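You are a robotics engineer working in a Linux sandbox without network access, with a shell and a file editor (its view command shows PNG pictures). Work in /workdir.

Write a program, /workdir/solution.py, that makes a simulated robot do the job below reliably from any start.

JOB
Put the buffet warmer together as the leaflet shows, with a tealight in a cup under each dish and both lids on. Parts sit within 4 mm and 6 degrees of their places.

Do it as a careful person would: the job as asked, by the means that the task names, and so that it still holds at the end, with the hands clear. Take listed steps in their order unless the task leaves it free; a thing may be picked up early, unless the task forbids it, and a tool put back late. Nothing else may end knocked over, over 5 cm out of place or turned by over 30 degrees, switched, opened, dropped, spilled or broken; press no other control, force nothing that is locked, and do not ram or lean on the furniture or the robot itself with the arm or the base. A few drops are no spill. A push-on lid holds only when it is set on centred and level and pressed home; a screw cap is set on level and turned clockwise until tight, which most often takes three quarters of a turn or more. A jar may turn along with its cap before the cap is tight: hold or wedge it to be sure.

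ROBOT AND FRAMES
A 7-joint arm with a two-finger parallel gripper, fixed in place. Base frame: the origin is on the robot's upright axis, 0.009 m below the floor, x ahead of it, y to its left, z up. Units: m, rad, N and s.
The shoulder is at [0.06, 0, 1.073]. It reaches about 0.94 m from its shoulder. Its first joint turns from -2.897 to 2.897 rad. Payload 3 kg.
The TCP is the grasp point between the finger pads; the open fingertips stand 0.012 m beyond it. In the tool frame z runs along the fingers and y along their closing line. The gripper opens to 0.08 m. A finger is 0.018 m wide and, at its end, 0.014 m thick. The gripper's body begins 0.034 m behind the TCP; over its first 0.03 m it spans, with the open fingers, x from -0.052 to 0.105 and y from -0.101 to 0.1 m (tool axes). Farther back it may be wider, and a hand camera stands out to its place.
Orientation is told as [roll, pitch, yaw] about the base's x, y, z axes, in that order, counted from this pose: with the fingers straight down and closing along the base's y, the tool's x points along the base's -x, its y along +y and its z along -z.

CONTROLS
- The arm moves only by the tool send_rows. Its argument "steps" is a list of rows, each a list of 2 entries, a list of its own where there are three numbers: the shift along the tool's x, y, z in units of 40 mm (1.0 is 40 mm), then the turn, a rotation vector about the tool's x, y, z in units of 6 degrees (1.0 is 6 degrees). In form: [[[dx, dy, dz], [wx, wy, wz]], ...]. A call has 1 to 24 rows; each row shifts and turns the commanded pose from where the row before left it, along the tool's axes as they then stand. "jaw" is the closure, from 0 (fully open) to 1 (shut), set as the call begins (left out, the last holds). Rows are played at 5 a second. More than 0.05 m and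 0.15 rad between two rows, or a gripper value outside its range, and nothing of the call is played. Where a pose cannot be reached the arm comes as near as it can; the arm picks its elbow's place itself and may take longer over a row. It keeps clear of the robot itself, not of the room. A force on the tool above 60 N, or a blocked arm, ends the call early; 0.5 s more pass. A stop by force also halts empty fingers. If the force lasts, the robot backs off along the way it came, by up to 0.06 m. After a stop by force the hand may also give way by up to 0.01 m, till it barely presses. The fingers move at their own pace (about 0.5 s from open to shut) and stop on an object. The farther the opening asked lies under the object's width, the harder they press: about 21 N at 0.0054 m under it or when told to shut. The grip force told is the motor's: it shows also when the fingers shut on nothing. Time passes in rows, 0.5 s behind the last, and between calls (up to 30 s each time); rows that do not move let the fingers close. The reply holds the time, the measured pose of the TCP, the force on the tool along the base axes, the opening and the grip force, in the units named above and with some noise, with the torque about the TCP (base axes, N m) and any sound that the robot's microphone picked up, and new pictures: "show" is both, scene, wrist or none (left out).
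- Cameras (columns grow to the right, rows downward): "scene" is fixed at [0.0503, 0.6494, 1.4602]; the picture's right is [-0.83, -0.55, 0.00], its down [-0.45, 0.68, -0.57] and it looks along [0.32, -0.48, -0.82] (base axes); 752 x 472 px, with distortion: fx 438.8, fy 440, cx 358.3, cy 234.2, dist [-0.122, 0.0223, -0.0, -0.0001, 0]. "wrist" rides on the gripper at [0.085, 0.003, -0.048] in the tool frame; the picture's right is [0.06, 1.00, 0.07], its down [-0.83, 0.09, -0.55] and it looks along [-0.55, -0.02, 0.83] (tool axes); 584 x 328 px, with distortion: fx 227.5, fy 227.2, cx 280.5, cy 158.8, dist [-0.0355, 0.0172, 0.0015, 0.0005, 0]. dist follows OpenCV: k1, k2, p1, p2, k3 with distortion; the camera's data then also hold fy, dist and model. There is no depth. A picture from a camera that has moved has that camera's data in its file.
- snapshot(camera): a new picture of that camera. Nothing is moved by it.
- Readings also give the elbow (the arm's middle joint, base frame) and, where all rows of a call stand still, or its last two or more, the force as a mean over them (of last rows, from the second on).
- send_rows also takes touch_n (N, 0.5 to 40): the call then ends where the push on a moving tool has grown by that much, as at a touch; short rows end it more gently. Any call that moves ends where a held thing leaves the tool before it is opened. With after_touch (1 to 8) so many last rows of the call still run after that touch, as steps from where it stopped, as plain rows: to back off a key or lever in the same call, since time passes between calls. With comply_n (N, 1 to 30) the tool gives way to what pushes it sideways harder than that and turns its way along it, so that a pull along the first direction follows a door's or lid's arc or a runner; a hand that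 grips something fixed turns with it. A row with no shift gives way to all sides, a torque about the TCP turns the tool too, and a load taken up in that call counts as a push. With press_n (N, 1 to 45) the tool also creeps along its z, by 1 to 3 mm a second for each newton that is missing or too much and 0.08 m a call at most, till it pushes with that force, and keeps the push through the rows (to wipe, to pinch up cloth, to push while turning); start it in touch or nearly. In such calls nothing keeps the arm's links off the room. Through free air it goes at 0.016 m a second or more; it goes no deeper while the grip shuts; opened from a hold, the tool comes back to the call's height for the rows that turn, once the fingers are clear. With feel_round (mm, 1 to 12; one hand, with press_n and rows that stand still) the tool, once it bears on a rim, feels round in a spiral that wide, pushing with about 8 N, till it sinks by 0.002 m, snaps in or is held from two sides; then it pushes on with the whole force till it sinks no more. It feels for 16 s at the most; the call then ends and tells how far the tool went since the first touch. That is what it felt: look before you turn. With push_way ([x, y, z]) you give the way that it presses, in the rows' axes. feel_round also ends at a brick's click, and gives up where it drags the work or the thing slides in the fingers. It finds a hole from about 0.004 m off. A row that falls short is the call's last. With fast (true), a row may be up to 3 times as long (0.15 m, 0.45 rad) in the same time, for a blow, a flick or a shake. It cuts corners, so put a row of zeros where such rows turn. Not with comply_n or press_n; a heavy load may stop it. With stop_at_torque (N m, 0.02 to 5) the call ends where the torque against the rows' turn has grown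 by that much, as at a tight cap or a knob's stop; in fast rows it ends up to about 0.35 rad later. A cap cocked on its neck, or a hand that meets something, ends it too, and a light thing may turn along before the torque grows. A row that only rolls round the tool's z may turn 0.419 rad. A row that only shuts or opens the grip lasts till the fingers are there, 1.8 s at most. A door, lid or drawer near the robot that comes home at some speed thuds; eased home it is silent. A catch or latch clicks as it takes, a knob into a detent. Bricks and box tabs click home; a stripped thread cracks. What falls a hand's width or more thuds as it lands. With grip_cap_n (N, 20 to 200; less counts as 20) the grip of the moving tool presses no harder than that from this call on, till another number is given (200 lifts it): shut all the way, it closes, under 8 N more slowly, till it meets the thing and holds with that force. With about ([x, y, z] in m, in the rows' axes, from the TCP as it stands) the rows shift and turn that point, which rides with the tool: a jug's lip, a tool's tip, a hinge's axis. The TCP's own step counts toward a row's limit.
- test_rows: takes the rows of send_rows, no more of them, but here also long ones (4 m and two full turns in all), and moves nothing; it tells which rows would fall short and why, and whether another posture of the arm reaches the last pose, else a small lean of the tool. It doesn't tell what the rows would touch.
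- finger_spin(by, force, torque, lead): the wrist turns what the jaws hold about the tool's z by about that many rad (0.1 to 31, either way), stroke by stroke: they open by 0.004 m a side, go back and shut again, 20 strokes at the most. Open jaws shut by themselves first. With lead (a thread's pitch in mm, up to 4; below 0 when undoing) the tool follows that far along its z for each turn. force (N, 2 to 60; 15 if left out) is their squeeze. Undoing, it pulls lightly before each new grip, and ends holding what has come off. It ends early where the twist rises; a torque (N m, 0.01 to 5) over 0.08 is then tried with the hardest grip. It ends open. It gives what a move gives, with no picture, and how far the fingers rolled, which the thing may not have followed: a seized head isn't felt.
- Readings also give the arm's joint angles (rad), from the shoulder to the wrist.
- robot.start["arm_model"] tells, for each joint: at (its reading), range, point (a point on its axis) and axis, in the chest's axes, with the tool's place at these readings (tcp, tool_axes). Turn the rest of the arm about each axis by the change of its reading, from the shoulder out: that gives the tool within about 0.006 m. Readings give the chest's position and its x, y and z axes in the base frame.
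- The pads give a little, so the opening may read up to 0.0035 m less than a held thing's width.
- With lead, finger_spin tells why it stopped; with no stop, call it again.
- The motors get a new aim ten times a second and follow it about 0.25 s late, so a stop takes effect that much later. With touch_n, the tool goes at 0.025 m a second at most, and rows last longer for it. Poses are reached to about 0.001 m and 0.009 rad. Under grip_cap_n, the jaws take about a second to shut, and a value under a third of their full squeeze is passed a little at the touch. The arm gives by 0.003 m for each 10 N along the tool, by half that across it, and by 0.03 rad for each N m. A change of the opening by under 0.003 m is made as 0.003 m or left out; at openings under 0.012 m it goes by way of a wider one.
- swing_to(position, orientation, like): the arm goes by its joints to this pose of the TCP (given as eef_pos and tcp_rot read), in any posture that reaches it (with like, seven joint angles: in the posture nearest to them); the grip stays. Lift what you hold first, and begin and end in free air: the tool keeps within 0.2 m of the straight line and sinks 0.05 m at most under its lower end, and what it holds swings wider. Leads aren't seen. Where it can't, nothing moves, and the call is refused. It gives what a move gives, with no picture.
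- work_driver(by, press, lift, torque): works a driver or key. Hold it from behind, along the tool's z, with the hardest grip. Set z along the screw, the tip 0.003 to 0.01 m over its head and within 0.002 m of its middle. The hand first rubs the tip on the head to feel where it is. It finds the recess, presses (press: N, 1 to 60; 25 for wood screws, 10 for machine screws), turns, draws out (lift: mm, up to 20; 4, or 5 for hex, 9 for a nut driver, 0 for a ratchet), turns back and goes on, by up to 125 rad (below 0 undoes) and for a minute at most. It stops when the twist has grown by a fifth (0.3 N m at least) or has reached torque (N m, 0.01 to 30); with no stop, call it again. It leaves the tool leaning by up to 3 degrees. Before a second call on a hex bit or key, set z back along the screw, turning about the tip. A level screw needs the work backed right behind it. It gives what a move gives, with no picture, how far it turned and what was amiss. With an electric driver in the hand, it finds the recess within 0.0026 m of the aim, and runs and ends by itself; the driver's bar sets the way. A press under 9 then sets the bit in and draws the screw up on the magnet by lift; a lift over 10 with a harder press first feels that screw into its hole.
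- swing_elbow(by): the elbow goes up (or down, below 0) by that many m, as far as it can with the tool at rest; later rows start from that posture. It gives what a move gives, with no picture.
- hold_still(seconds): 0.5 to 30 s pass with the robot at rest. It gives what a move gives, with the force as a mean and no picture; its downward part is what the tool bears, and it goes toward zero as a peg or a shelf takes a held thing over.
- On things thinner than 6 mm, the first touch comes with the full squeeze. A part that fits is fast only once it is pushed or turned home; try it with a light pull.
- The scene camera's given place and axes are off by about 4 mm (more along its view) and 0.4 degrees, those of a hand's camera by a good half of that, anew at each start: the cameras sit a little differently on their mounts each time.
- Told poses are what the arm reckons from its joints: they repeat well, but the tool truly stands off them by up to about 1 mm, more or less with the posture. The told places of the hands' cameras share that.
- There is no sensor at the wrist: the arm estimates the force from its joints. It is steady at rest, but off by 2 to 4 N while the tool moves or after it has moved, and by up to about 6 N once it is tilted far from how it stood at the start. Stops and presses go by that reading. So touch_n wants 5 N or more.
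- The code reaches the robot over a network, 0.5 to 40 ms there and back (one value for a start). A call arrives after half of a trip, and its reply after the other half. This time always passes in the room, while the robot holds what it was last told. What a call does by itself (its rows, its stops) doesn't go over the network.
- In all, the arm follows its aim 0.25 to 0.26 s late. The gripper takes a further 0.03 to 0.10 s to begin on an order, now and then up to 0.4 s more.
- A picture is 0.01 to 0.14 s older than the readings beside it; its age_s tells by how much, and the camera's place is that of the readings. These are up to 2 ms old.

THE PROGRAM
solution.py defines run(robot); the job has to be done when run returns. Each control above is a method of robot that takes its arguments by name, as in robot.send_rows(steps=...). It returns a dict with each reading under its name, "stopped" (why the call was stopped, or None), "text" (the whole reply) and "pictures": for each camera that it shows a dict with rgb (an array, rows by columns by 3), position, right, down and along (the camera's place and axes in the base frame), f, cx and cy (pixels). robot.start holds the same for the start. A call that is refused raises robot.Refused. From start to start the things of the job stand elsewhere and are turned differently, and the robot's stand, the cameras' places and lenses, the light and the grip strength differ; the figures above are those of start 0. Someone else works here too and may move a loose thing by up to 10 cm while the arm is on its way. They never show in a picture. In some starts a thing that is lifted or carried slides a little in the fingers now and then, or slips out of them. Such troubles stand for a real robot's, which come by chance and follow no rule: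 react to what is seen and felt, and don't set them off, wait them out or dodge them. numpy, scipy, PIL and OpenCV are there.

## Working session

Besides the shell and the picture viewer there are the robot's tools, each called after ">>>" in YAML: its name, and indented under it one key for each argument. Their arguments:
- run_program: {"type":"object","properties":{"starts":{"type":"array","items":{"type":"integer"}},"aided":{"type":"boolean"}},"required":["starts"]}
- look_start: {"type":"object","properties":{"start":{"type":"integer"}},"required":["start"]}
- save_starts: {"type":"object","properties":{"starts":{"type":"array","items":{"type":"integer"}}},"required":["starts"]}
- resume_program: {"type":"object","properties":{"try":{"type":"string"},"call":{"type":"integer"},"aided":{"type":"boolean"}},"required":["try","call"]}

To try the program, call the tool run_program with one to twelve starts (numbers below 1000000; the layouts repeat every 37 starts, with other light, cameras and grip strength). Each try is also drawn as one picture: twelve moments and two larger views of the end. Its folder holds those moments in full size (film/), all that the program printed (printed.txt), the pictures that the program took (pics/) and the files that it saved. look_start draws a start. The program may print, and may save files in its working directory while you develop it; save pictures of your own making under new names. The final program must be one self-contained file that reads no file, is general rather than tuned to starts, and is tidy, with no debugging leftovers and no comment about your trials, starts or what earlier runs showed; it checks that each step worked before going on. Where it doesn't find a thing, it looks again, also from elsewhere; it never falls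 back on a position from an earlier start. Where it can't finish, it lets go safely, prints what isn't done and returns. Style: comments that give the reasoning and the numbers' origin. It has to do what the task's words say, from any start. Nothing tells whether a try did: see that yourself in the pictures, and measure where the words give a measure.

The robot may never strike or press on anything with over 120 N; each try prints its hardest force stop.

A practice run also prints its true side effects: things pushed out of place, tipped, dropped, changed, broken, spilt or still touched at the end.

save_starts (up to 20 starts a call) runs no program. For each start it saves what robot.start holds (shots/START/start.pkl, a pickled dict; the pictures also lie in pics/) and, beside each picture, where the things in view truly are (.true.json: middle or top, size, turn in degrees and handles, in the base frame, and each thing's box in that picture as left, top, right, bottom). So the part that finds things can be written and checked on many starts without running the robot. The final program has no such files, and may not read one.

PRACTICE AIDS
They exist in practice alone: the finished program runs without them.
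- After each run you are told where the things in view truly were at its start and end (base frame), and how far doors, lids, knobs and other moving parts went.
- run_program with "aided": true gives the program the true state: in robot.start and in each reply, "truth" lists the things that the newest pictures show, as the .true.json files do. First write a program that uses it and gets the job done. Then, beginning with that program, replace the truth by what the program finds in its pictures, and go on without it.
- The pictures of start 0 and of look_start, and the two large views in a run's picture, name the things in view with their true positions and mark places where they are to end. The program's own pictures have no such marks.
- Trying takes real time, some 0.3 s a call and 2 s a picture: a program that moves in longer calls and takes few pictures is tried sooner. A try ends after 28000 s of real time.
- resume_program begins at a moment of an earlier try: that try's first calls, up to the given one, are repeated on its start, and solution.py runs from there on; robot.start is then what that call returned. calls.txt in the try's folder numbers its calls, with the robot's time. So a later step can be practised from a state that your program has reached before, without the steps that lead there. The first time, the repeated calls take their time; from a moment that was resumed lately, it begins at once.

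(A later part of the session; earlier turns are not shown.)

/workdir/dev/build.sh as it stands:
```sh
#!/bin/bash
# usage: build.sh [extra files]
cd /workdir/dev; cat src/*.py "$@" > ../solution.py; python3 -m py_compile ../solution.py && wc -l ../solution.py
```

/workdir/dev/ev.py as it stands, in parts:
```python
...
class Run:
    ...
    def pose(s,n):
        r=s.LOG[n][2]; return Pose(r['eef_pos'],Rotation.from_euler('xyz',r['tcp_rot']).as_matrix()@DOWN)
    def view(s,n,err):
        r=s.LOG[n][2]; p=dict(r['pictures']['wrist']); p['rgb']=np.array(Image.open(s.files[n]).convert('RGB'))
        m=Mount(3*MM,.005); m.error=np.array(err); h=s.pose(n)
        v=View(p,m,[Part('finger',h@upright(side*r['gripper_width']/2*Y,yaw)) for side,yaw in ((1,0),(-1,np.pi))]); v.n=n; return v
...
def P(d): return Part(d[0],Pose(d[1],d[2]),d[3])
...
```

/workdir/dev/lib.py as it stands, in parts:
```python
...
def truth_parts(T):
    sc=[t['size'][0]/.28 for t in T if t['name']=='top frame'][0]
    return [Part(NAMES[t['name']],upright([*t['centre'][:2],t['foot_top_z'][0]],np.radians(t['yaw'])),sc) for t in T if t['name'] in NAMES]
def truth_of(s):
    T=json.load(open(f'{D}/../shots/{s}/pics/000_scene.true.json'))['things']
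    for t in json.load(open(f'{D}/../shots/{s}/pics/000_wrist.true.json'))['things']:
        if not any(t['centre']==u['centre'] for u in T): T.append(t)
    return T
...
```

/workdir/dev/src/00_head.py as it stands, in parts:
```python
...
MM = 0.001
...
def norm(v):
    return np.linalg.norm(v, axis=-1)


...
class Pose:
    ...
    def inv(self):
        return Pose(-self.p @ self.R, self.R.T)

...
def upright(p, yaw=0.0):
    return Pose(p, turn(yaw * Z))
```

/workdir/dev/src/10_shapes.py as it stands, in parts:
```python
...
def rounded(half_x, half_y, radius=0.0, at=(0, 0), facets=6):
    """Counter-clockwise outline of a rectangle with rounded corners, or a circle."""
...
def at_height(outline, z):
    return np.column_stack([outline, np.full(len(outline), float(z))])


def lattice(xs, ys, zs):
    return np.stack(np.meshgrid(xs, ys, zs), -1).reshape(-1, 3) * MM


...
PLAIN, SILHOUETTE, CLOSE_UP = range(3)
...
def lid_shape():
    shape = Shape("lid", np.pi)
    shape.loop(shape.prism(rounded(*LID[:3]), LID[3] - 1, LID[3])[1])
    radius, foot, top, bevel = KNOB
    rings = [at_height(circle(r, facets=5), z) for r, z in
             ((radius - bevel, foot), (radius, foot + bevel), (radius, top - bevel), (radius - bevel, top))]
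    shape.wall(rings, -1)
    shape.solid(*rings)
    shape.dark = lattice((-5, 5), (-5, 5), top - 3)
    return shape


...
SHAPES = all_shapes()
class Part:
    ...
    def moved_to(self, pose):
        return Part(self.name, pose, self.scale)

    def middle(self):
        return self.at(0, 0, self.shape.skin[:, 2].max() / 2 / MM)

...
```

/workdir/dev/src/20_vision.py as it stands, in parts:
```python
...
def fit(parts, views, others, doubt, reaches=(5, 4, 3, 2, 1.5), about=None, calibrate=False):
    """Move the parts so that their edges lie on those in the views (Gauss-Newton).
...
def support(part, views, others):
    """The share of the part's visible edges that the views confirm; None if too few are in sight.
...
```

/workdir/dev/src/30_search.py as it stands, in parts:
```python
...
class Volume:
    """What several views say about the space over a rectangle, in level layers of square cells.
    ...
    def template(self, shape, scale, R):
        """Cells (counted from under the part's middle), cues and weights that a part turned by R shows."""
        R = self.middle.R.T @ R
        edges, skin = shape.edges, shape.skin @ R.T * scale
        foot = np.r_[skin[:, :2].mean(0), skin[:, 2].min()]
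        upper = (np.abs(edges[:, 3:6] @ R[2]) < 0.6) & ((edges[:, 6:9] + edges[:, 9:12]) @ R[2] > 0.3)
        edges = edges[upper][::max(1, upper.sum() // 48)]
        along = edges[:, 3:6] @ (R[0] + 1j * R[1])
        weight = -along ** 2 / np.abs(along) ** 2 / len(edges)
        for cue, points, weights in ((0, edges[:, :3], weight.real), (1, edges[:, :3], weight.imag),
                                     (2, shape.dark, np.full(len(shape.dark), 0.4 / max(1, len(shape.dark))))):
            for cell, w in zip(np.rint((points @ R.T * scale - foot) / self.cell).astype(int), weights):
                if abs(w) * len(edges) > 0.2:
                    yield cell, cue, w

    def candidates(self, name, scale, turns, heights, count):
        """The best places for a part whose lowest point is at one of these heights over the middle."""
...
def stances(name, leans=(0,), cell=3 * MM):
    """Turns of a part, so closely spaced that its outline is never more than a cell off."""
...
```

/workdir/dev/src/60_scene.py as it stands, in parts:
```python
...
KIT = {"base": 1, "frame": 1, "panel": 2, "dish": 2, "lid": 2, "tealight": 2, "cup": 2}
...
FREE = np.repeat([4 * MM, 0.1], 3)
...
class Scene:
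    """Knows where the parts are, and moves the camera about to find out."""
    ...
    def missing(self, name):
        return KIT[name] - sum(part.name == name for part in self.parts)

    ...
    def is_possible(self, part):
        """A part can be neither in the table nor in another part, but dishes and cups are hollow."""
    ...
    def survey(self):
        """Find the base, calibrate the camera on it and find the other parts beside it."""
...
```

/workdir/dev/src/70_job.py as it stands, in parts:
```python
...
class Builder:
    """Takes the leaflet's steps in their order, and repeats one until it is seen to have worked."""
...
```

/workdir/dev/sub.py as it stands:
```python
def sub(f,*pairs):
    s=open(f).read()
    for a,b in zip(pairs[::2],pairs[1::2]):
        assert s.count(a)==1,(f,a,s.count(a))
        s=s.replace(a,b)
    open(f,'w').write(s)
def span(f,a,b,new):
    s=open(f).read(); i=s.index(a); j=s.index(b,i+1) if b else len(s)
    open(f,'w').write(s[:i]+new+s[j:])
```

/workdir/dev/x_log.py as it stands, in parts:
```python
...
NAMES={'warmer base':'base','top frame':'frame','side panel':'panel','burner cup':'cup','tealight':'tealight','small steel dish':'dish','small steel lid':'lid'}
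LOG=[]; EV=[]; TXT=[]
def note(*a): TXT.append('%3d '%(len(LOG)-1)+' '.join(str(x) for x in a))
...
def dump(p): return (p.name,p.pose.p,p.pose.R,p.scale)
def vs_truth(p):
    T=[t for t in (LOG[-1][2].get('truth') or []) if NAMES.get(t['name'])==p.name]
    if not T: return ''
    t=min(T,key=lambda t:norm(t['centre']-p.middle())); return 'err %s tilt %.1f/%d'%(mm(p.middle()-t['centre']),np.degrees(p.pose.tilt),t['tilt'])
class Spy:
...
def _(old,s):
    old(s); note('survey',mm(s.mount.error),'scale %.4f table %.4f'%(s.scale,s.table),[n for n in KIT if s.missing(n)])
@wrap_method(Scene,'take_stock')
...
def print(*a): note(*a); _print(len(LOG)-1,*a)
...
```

View /workdir/view/ev.png

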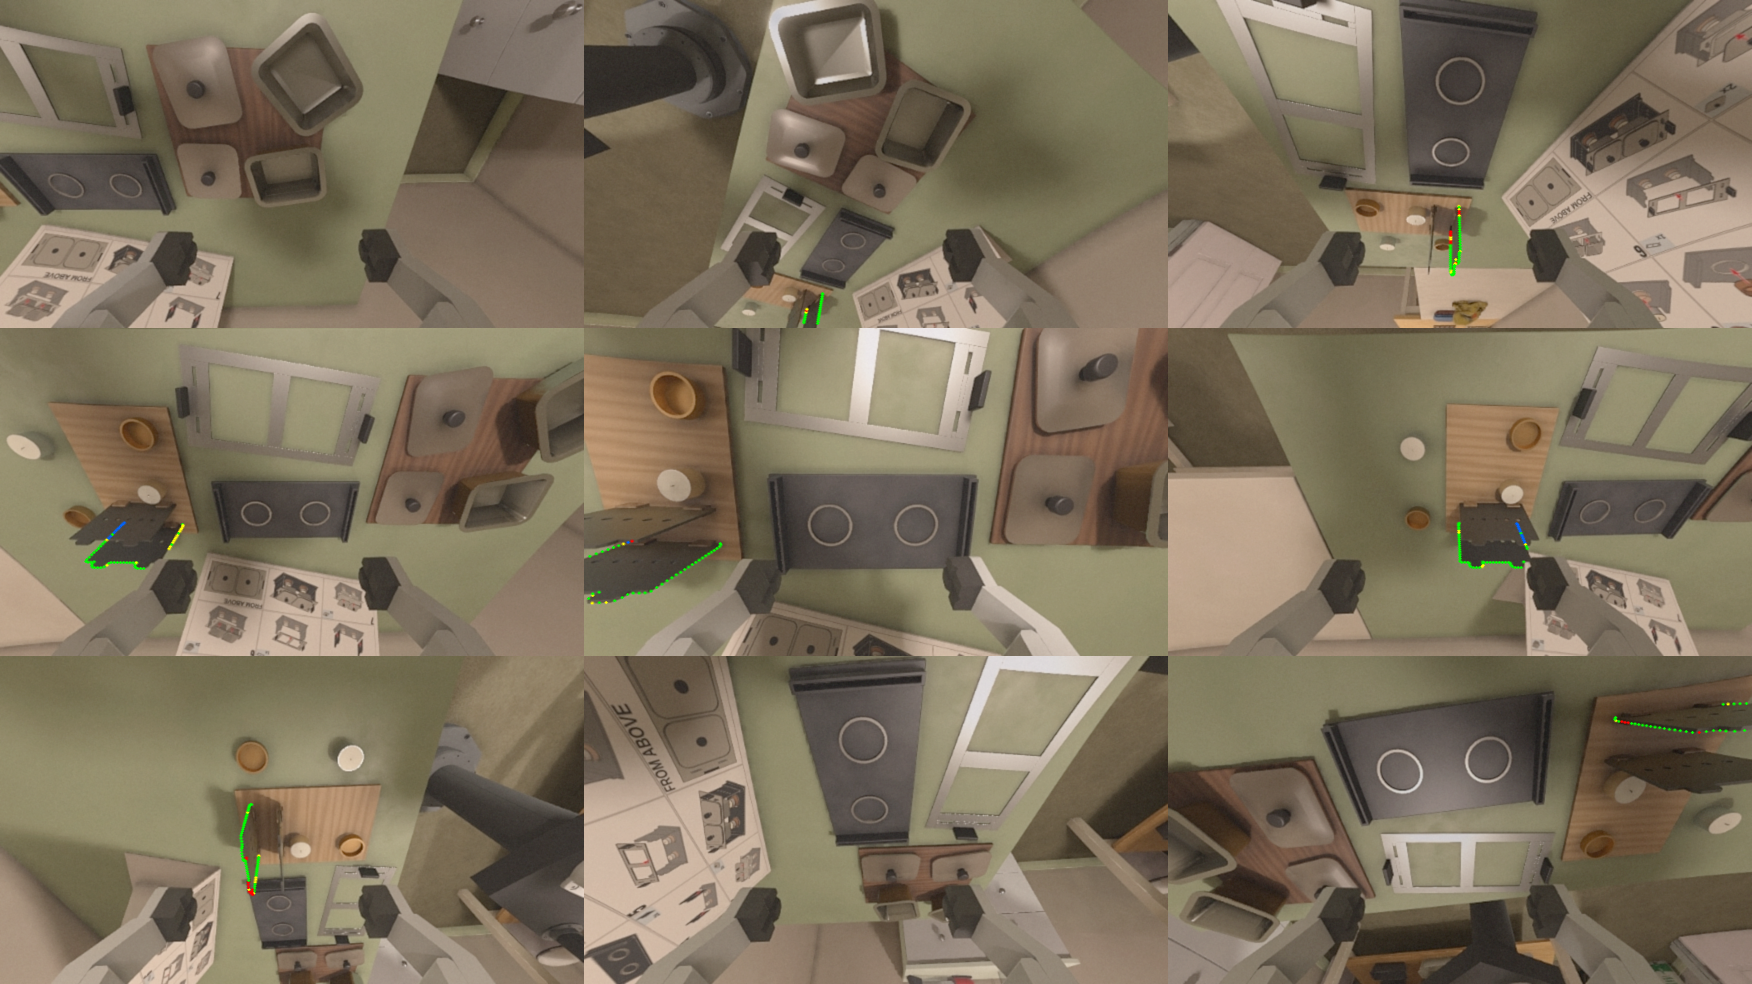

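```bash
cd /workdir/dev; cat > v2.py <<'E'
from ev import *
for run in sys.argv[1:]:
    R=Run(run)
    e=[e for e in R.EV if e[0]=='track'][0]
    O=[P(d) for d in e[4]]+[P(e[2])]
    ns=sorted(R.files)[1:10]
    V=[R.view(n,e[5]) for n in ns]
    base=[p for p in O if p.name=='base'][0]
    T={tuple(t['centre']):t for n in ns for t in R.LOG[n][2]['truth']}.values()
    TP=truth_parts(list(T))
    vol=Volume(V,upright(base.pose.p,base.pose.yaw),(0.7,0.35))
    K=[p for p in O if p.name in('base','frame')]
    print(run)
    for score,part in vol.candidates('panel',base.scale,stances('panel'),(0,.003,.006,.009),7):
        t=min([p for p in TP if p.name=='panel'],key=lambda p:norm(p.pose.p-part.pose.p))
        d0=t.pose.inv()@part.middle()-t.pose.inv()@t.middle()
        fit([part],V,K,FREE)
        d=t.pose.inv()@part.middle()-t.pose.inv()@t.middle()
        print('  %.2f %.2f'%(score,support(part,V,K) or 0),TP.index(t),(d0*1000).round(),(d*1000).round(1),'tilt %.1f'%np.degrees(part.pose.tilt))
    for t in TP:
        if t.name=='panel':
            p=t.moved_to(t.pose); fit([p],V,[q for q in TP if q is not t],FREE); print('   true',TP.index(t),'%.2f %.2f'%(support(p,V,K),support(p,V,[q for q in TP if q is not t])),((t.pose.inv()@p.middle()-t.pose.inv()@t.middle())*1000).round(1))
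E
python3 v2.py 012_start4 012_start5 012_start8 012_start16 012_start19 012_start2
```

```text
012_start4
  0.28 0.88 7 [2. 1. 2.] [ 1.2 -0.3  0.3] tilt 0.1
  0.23 0.21 2 [592.  78.  -4.] [593.2  77.5  -3.4] tilt 2.7
  0.22 0.21 2 [559.  92.  -7.] [560.2  91.3  -8.5] tilt 3.1
  0.20 0.22 2 [589.  93.  -4.] [586.7  90.9  -3.3] tilt 1.0
  0.20 0.17 2 [306.  35.  -7.] [305.6  34.9  -7.9] tilt 0.7
  0.20 0.20 2 [579. 113.  -4.] [580.4 113.9  -2.8] tilt 1.6
  0.20 0.15 2 [639. 206.  -4.] [640.4 205.1  -5.1] tilt 1.9
   true 2 0.73 0.85 [ 1.  -0.5  0.6]
   true 7 0.88 0.94 [ 1.2 -0.3  0.3]
012_start5
  0.33 0.87 7 [ 1. -2. -4.] [-0.2  0.4 -0.8] tilt 0.1
  0.28 0.70 2 [-0.  1. -1.] [-0.5 -0.5 -0.4] tilt 0.3
  0.28 0.08 2 [ 224. -302.   -1.] [ 221.  -300.4   -0. ] tilt 5.0
  0.27 0.15 2 [ 238. -314.   -4.] [ 235.7 -313.    -5.9] tilt 3.5
  0.27 0.14 2 [ 252. -327.   -7.] [ 238.9 -324.5  -10.4] tilt 13.3
  0.26 0.00 2 [ 228. -336.   -7.] [ 227.8 -336.4   -7.1] tilt 0.0
  0.26 0.00 2 [ 211. -322.   -4.] [ 211.1 -322.4   -4.1] tilt 0.0
   true 2 0.70 0.86 [-0.5 -0.5  0. ]
   true 7 0.87 0.91 [-0.2  0.5 -0.7]
012_start8
  0.29 0.85 7 [1. 2. 2.] [0.1 0.4 0.5] tilt 0.1
  0.25 0.77 2 [ 1. -1.  2.] [ 0.3 -0.2  0.8] tilt 0.1
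  0.24 0.07 2 [809. 255.  -7.] [807.9 255.3  -7.2] tilt 0.8
  0.24 0.00 2 [-388.  206.    2.] [-388.1  205.5    2.2] tilt 0.0
  0.24 0.00 2 [-462.  194.    2.] [-462.4  193.6    2.2] tilt 0.0
  0.23 0.21 7 [535.  -3.  -4.] [535.3  -4.1  -2.7] tilt 1.1
  0.23 0.00 2 [-404.  210.   -1.] [-403.6  210.3   -0.8] tilt 0.0
   true 2 0.77 0.91 [ 0.3 -0.2  0.7]
   true 7 0.86 0.93 [0.1 0.4 0.6]
012_start16
  0.35 0.84 7 [-1.  0.  2.] [-1.9 -0.8  0.6] tilt 0.1
  0.32 0.65 2 [1. 2. 2.] [ 1.7  0.6 -1. ] tilt 0.7
  0.24 0.45 7 [-20.  -1.   2.] [-17.9  -0.7   0.5] tilt 1.0
  0.24 0.37 2 [31. 17. -7.] [29.6 15.1 -8.3] tilt 0.8
  0.22 0.32 2 [-15.  10.  -7.] [-17.9   6.9  -6.7] tilt 2.1
  0.22 0.30 7 [569. 142.  -4.] [568.5 142.9  -3.3] tilt 1.9
  0.22 0.32 7 [636. 160.  -1.] [635.3 161.6   0.3] tilt 1.1
   true 2 0.60 0.92 [1.9 0.7 0.7]
   true 7 0.84 0.92 [-1.8 -0.8  0.6]
012_start19
  0.28 0.75 7 [-1. -1. -0.] [-0.6 -0.3  0.6] tilt 0.3
  0.26 0.00 2 [-344.  339.   -0.] [-344.4  338.7   -0. ] tilt 0.0
  0.26 0.00 2 [-330.  331.    3.] [-330.4  330.6    3. ] tilt 0.0
  0.26 0.00 2 [-361.  347.   -3.] [-361.4  347.1   -3. ] tilt 0.0
  0.24 0.35 2 [ 2. -1.  3.] [ 4.6 -2.2  3. ] tilt 2.4
  0.22 0.13 2 [881. 157.  -6.] [879.5 157.9  -6. ] tilt 1.1
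  0.22 0.34 2 [ 18. 291.  -6.] [ 17.5 289.1  -5.7] tilt 1.7
   true 2 0.60 0.83 [-0.   0.1  1.1]
   true 7 0.75 0.86 [-0.5 -0.2  0.6]
012_start2
  0.31 0.85 2 [ 2. -0.  1.] [ 0.3  0.  -2.4] tilt 0.2
  0.30 0.80 7 [-1. -0. -2.] [ 1.1  0.  -0.8] tilt 0.2
  0.28 0.14 7 [879. -25.  -5.] [876.4 -23.5  -6.6] tilt 2.7
  0.26 0.18 7 [898. -26.  -8.] [896.5 -25.7  -6.2] tilt 3.2
  0.25 0.25 7 [863.   0.   1.] [859.1   3.4   5.8] tilt 4.0
  0.25 0.10 2 [-33. 397.   1.] [-29.7 397.    1.9] tilt 1.3
  0.24 0.16 2 [-47. 429.  -5.] [-46.8 427.4  -5.1] tilt 1.2
   true 2 0.76 0.91 [ 0.3 -0.2 -0.1]
   true 7 0.79 0.89 [ 1.3  0.  -0.5]
```

```bash
cd /workdir/dev; python3 - <<'E'
from sub import *
sub('src/30_search.py',"edges, skin = shape.edges, shape.skin @ R.T * scale","edges, skin = shape.edges[shape.edges[:, 13] != CLOSE_UP], shape.skin @ R.T * scale")
E
cat > t9.py <<'E'
# search quality on recorded surveys: per kind, weakest true candidate and strongest false one
from ev import *
import time
for run in sys.argv[1:]:
    R=Run(run)
    ns=sorted(R.files)[1:10]
    T=list({tuple(t['centre']):t for n in ns for t in R.LOG[n][2]['truth']}.values())
    e=[e for e in R.EV if e[0] in('track','survey')][0]
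    O=[P(d) for d in e[4]]+[P(e[2])]
    V=[R.view(n,e[5]) for n in ns]
    base=[p for p in O if p.name=='base'][0]
    vol=Volume(V,upright(base.pose.p,base.pose.yaw),(0.7,0.35))
    K=[base]; out=[]
    for name in list(KIT)[1:]:
        leans=(0,) if SHAPES[name].period else (0,.3)
        good={};bad=[(0,0,0)]
        for k,(score,part) in enumerate(vol.candidates(name,base.scale,stances(name,leans),(0,.003,.006,.009),7)):
            fit([part],V,K,FREE); sh=support(part,V,K) or 0
            t=min([t for t in T if NAMES.get(t['name'])==name],key=lambda t:norm(t['centre']-part.middle())); d=norm(t['centre']-part.middle())
            if d<.004:
                if tuple(t['centre']) not in good: good[tuple(t['centre'])]=(score,sh,part,k)
            elif d>.012: bad.append((score+sh,score,sh))
        K+=[g[2] for g in good.values()]
        out.append(name[0]+' '+' '.join('%d/%d'%(g[0]*100,g[1]*100)+('#%d'%g[3] if g[3]>2 else '') for g in good.values())+(' MISS' if len(good)<KIT[name] else '')+' (%d/%d)'%(max(bad)[1]*100,max(bad)[2]*100))
    print(run[4:],' | '.join(out),flush=True)
E
python3 t9.py 012_start4 012_start5 012_start8 012_start16 012_start19 012_start2 012_start10 012_start17 011_start0
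```

```text
start4 f 86/94 (55/38) | p 54/88 41/72 (37/36) | d 76/81 64/86 (28/43) | l 67/57 63/91 (50/77) | t 94/92 89/87 (52/34) | c 69/78 64/78 (63/62)
start5 f 87/94 (51/30) | p 58/87 53/69 (39/16) | d 73/79 71/82 (28/45) | l 65/92 54/92 (44/66) | t 70/85 57/88 (57/40) | c 66/85 61/81 (61/56)
start8 f 87/95 (50/32) | p 55/85 48/76 (46/0) | d 77/82 75/88 (26/40) | l 64/88 60/90 (47/85) | t 73/86 64/86 (37/52) | c 60/87 60/89 (57/57)
start16 f 89/95 (48/35) | p 57/83 51/62 (31/37) | d 71/80 64/80 (28/43) | l  MISS (42/71) | t 88/89 33/93 (43/36) | c 70/83 64/81 (61/61)
start19 f 80/95 (48/35) | p 55/74 46/63 (44/9) | d 77/84 62/83 (26/46) | l 69/70 64/89 (40/40) | t 61/89 54/88 (51/41) | c 60/78 48/87#3 (56/64)
start2 f 80/96 (37/36) | p 52/79 52/84 (42/13) | d 73/83 67/86 (22/51) | l 48/47 MISS (41/54) | t 65/89 61/91 (60/37) | c 62/81 59/82 (61/54)
start10 f 82/92 (51/17) | p 55/88 49/79 (39/12) | d 77/81 72/82 (30/42) | l 66/52 64/81 (46/68) | t 74/88 61/85 (54/36) | c 66/77 56/80#3 (59/60)
start17 f 86/94 (53/29) | p 54/82 51/79 (43/30) | d 80/76 68/79 (31/38) | l 58/89 47/73 (49/80) | t 91/92 60/89 (60/42) | c 74/75 63/76 (60/59)
start0 f 89/94 (51/25) | p 56/75 49/60 (44/0) | d 74/76 66/81 (28/33) | l 62/50 50/89 (45/55) | t 92/91 79/92 (56/43) | c 72/83 64/82 (63/57)
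```

```bash
cd /workdir/dev; cat > v3.py <<'E'
from ev import *
name=sys.argv[1]
for run in sys.argv[2:]:
    R=Run(run)
    ns=sorted(R.files)[1:10]
    T=list({tuple(t['centre']):t for n in ns for t in R.LOG[n][2]['truth']}.values())
    e=[e for e in R.EV if e[0] in('track','survey')][0]
    O=[P(d) for d in e[4]]+[P(e[2])]
    V=[R.view(n,e[5]) for n in ns]
    base=[p for p in O if p.name=='base'][0]
    vol=Volume(V,upright(base.pose.p,base.pose.yaw),(0.7,0.35))
    K=[p for p in O if p.name!=name]
    TT=[t for t in T if NAMES.get(t['name'])==name]
    print(run,[(t['yaw'],t['tilt'],t['size']) for t in TT])
    for k,(score,part) in enumerate(vol.candidates(name,base.scale,stances(name),(0,.003,.006,.009),5)):
        t=min(TT,key=lambda t:norm(t['centre']-part.middle()))
        d0=part.middle()-t['centre']; y0=np.degrees(part.pose.yaw)
        fit([part],V,K,FREE); sh=support(part,V,K) or 0
        print('  %.2f %.2f'%(score,sh),TT.index(t),(d0*1000).round(),round(y0),((part.middle()-t['centre'])*1000).round(1),'yaw %.0f tilt %.1f'%(np.degrees(part.pose.yaw),np.degrees(part.pose.tilt)))
E
python3 v3.py lid 012_start4 012_start16 012_start2 012_start10 012_start17 011_start0
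```

```text
012_start4 [(140.0, 0, [0.102, 0.118, 0.032]), (-51.0, 0, [0.102, 0.118, 0.032])]
  0.67 0.57 1 [ 1.  0. -8.] 130 [ 0.1 -1.6 -1.5] yaw 130 tilt 3.8
  0.63 0.91 0 [-6.  4. -8.] 141 [-1.1  0.4 -0.6] yaw 140 tilt 0.3
  0.51 0.77 1 [-80. 117. -11.] 50 [-79.9 115.3 -12. ] yaw 49 tilt 4.3
  0.47 0.43 1 [ 120. -114.  -17.] 40 [ 122.6 -114.3  -16.4] yaw 39 tilt 2.1
  0.45 0.22 1 [134. -98.  -8.] 130 [134.7 -96.9  -8.4] yaw 130 tilt 2.1
012_start16 [(157.0, 0, [0.1, 0.117, 0.032]), (-47.0, 0, [0.1, 0.117, 0.032])]
  0.69 0.65 1 [ 5. -1. -7.] 133 [ 2.5 -0.7 -4.5] yaw 133 tilt 5.0
  0.60 0.56 0 [ 2. -1. -7.] 159 [ 2.9 -0.5 -5. ] yaw 156 tilt 4.8
  0.47 0.41 1 [ 339. -188.  -13.] 43 [ 339.  -186.7  -10.3] yaw 44 tilt 9.7
  0.46 0.58 1 [167.  93. -16.] 115 [167.2  91.6 -16.2] yaw 114 tilt 1.8
  0.44 0.49 1 [251. -90. -13.] 43 [252.9 -89.4 -15.4] yaw 43 tilt 2.1
012_start2 [(-169.0, 0, [0.103, 0.12, 0.033]), (127.0, 0, [0.103, 0.12, 0.033])]
  0.48 0.48 1 [ 1.  0. -7.] 130 [ 0.7 -0.9 -2.2] yaw 127 tilt 2.2
  0.43 0.17 1 [296.  16. -10.] 123 [297.4  17.1 -11.1] yaw 106 tilt 6.9
  0.41 0.55 1 [162. 126. -13.] 112 [160.4 124.6 -12.1] yaw 115 tilt 2.6
  0.40 0.26 1 [304.  36. -16.] 123 [304.6  36.7 -11.8] yaw 124 tilt 3.6
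  0.39 0.29 1 [308.  25. -10.] 123 [308.   27.4 -12.6] yaw 129 tilt 3.4
012_start10 [(-13.0, 0, [0.097, 0.112, 0.031]), (167.0, 0, [0.097, 0.112, 0.031])]
  0.66 0.52 0 [-1. -0. -6.] 169 [-0.8  0.7 -1.8] yaw 168 tilt 5.1
  0.65 0.82 1 [ 1.  1. -6.] 166 [-1.5  1.4  0.4] yaw 167 tilt 1.4
  0.47 0.59 1 [ 29. 182.  -9.] 18 [ 27.4 179.2  -6.2] yaw 19 tilt 2.6
  0.47 0.27 1 [ 140. -117.   -6.] 123 [ 139.5 -114.8   -7.7] yaw 123 tilt 6.4
  0.47 0.69 1 [ 22. 171.  -6.] 101 [ 22.1 179.5  -8.5] yaw 102 tilt 6.2
012_start17 [(-178.0, 0, [0.097, 0.113, 0.031]), (54.0, 0, [0.097, 0.113, 0.031])]
  0.59 0.89 1 [ 2. -2. -7.] 54 [ 0.1  0.4 -0.4] yaw 54 tilt 0.8
  0.50 0.80 0 [150. 209. -16.] 76 [148.9 204.8 -16.6] yaw 77 tilt 1.5
  0.48 0.73 0 [-1.  1. -7.] 4 [-0.3 -0.  -1.7] yaw 2 tilt 3.2
  0.45 0.24 1 [273.  -2. -10.] 123 [271.4  -3.2 -14.1] yaw 99 tilt 5.1
  0.43 0.26 1 [285.   1.  -7.] 123 [284.5   4.   -7.6] yaw 123 tilt 3.1
011_start0 [(140.0, 0, [0.103, 0.12, 0.033]), (-12.0, 0, [0.103, 0.12, 0.033])]
  0.63 0.50 1 [ 3. -0. -6.] 166 [ 2.4 -0.1 -1.7] yaw 167 tilt 4.4
  0.51 0.89 0 [ 1.  3. -6.] 137 [0.7 0.5 0.9] yaw 140 tilt 1.3
  0.46 0.55 1 [120. 132. -12.] 68 [120.1 131.1  -8.9] yaw 70 tilt 2.7
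  0.44 0.20 1 [225. -51.  -9.] 123 [226.6 -52.9 -10.4] yaw 133 tilt 19.2
  0.44 0.35 1 [ 291. -162.  -12.] 32 [ 291.5 -159.9  -14.2] yaw 32 tilt 3.7
```

```bash
cd /workdir/dev; python3 - <<'E'
from lib import *
for s in range(20):
    T=truth_of(s); z=[t['foot_top_z'][0] for t in T if t['name']=='warmer base'][0]
    print(s,' '.join('%s %d%s'%(t['name'].split()[-1][:2],round((t['foot_top_z'][1 if 'board' in t['name'] else 0]-z)*1000),'t%d'%t['tilt'] if t['tilt'] else '') for t in sorted(T,key=lambda t:t['name']) if t['name'] in NAMES or 'board' in t['name']))
print(sorted({t['name'] for s in range(20) for t in truth_of(s)}))
E
```

```text
0 cu 8 cu 8 pa 8 pa 8 di 8 di 8 li 8 li 8 te 8 te 8 fr 0 ba 0
1 cu 7 cu 7 pa 7 pa 7 di 8 di 8 li 8 li 8 te 7 te 7 fr 0 ba 0
2 cu 8 cu 8 bo 8 pa 8 pa 8 di 8 di 8 li 8 li 8 te 0 te 8 fr 0 ba 0
3 cu 8 cu 0 pa 8 pa 8 bo 24 di 8 di 8 li 8 li 8 te 8 te 0 fr 0 ba 0
4 cu 0 cu 8 bo 8 pa 8 pa 8 di 8 di 8 li 8 li 8 te 8 te 0 fr 0 ba 0
5 cu 7 cu 7 bo 7 pa 7 pa 7 di 7 di 7 li 7 li 7 te 0 te 7 fr 0 ba 0
6 cu 8 cu 0 bo 8 pa 8 pa 8 di 8 di 8 li 8 li 8 te 8 te 0 fr 0 ba 0
7 cu 7 cu 7 pa 7 pa 7 di 7 di 7 li 7 li 7 te 7 te 0 fr 0 ba 0
8 cu 0 cu 0 pa 7 pa 7 bo 22 di 8 di 8 li 2t5 li 8 te 7 te 7 fr 0 ba 0
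9 cu 8 cu 8 bo 8 pa 8 pa 8 di 8 di 8 li 8 li 8 te 0 te 8 fr 0 ba 0
10 cu 0 cu 7 pa 7 pa 7 bo 22 di 8 di 8 li 8 li 8 te 7 te 7 fr 0 ba 0
11 cu 7 cu 0 pa 7 pa 7 bo 23 di 8 di 8 li 8 li 8 te 7 te 0 fr 0 ba 0
12 cu 8 cu 0 bo 8 pa 8 pa 8 di 8 di 8 li 8 li 8 te 8 te 8 fr 0 ba 0
13 cu 7 cu 0 pa 7 pa 7 bo 23 di 8 di 8 li 8 li 8 te 7 te 7 fr 0 ba 0
14 cu 8 cu 0 pa 8 pa 8 bo 23 di 9 di 9 li 9 li 9 te 8 te 0 fr 0 ba 0
15 cu 7 cu 7 pa 7 pa 7 bo 22 di 8 di 8 li 8 li 8 te 0 te 0 fr 0 ba 0
16 cu 8 cu 0 bo 9 pa 8 pa 8 di 9 di 9 li 9 li 9 te 8 te -3t20 fr 0 ba 0
17 cu 7 cu 7 bo 7 pa 7 pa 7 di 7 di 7 li 7 li 7 te 0 te -2t15 fr 0 ba 0
18 cu 0 cu 8 pa 8 pa 8 bo 23 di 8 di 8 li 8 li 8 te -1t22 te -1t15 fr 0 ba 0
19 cu -3t16 cu -4t19 pa 7 pa 7 di 8 di 8 li 8 li 8 te 0 te -2t14 fr 0 ba 0
['burner cup', 'serving board', 'side panel', 'slotted board', 'small steel dish', 'small steel lid', 'tealight', 'top frame', 'warmer base']
```

```bash
cd /workdir/dev; python3 - <<'E'
from sub import *
sub('src/10_shapes.py',"""    shape.dark = lattice((-5, 5), (-5, 5), top - 3)
""","""    shape.skin = np.vstack([shape.skin, at_height(rounded(*SKIRT), 0) * MM])
    shape.dark = lattice((-5, 5), (-5, 5), top - 3)
""","KNOB = ","SKIRT = [43, 51.5, 12]\nKNOB = ")
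sub('t9.py',"elif d>.012: bad","elif d>.012 and Sc.is_possible(part): bad","K=[base]; out=[]","K=[base]; out=[]; Sc=Scene(None); Sc.placed=K; Sc.table=base.pose.p[2]")
sub('x_log.py',"old(s); note('survey'","old(s); EV.append(('survey',[0],dump(s.base),dump(s.base),[dump(q) for q in s.loose],s.mount.error)); note('survey'")
E
cat > x_survey.py <<'E'

def run(robot):
    spy=Spy(robot); b=Builder(spy); b.scene.survey(); _print([n for n in KIT if b.scene.missing(n)])
    pickle.dump((LOG,EV),open('log.pkl','wb')); open('notes.txt','w').write('\n'.join(TXT)+'\n')
E
./build.sh x_log.py x_survey.py; python3 t9.py 012_start4 012_start5 012_start8 012_start16 012_start19 012_start2 012_start10 012_start17 011_start0
```

```text
1615 ../solution.py
start4 f 86/94 (50/35) | p 54/88 41/72 (35/25) | d 76/81 64/86 (28/43) | l 89/84 78/91 (43/39) | t 94/92 89/87 (52/34) | c 69/78 64/78 (63/62)
start5 f 87/94 (51/30) | p 58/87 53/69 (39/16) | d 73/79 71/82 (28/45) | l 84/92 74/92 (48/51) | t 70/85 57/88 (57/40) | c 66/85 61/81 (61/56)
start8 f 87/95 (34/29) | p 55/85 48/76 (46/0) | d 77/82 75/88 (26/40) | l 92/88 78/90 (47/84) | t 73/86 64/86 (37/52) | c 60/87 60/89 (57/57)
start16 f 89/95 (36/41) | p 57/83 51/62 (31/37) | d 71/80 64/80 (28/43) | l 85/87 80/91 (44/51) | t 88/89 33/93 (43/36) | c 70/83 64/81 (61/61)
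start19 f 80/95 (48/35) | p 55/74 46/63 (44/9) | d 77/84 62/83 (26/46) | l 96/92 89/89 (40/39) | t 61/89 54/88 (51/41) | c 60/78 48/87#3 (56/64)
start2 f 80/96 (37/36) | p 52/79 52/84 (42/13) | d 73/83 67/86 (22/51) | l 68/89 42/89 (39/29) | t 65/89 61/91 (60/37) | c 62/81 59/82 (61/54)
start10 f 82/92 (34/33) | p 55/88 49/79 (39/12) | d 77/81 72/82 (30/42) | l 95/84 88/85 (46/72) | t 74/88 61/85 (54/36) | c 66/77 56/80#3 (59/60)
start17 f 86/94 (53/29) | p 54/82 51/79 (40/21) | d 80/76 68/79 (31/38) | l 77/89 58/91 (42/28) | t 91/92 60/89 (53/42) | c 74/75 63/76 (60/59)
start0 f 89/94 (51/25) | p 56/75 49/60 (44/0) | d 74/76 66/81 (28/33) | l 82/86 68/92 (44/30) | t 92/91 79/92 (48/38) | c 72/83 64/82 (63/57)
```

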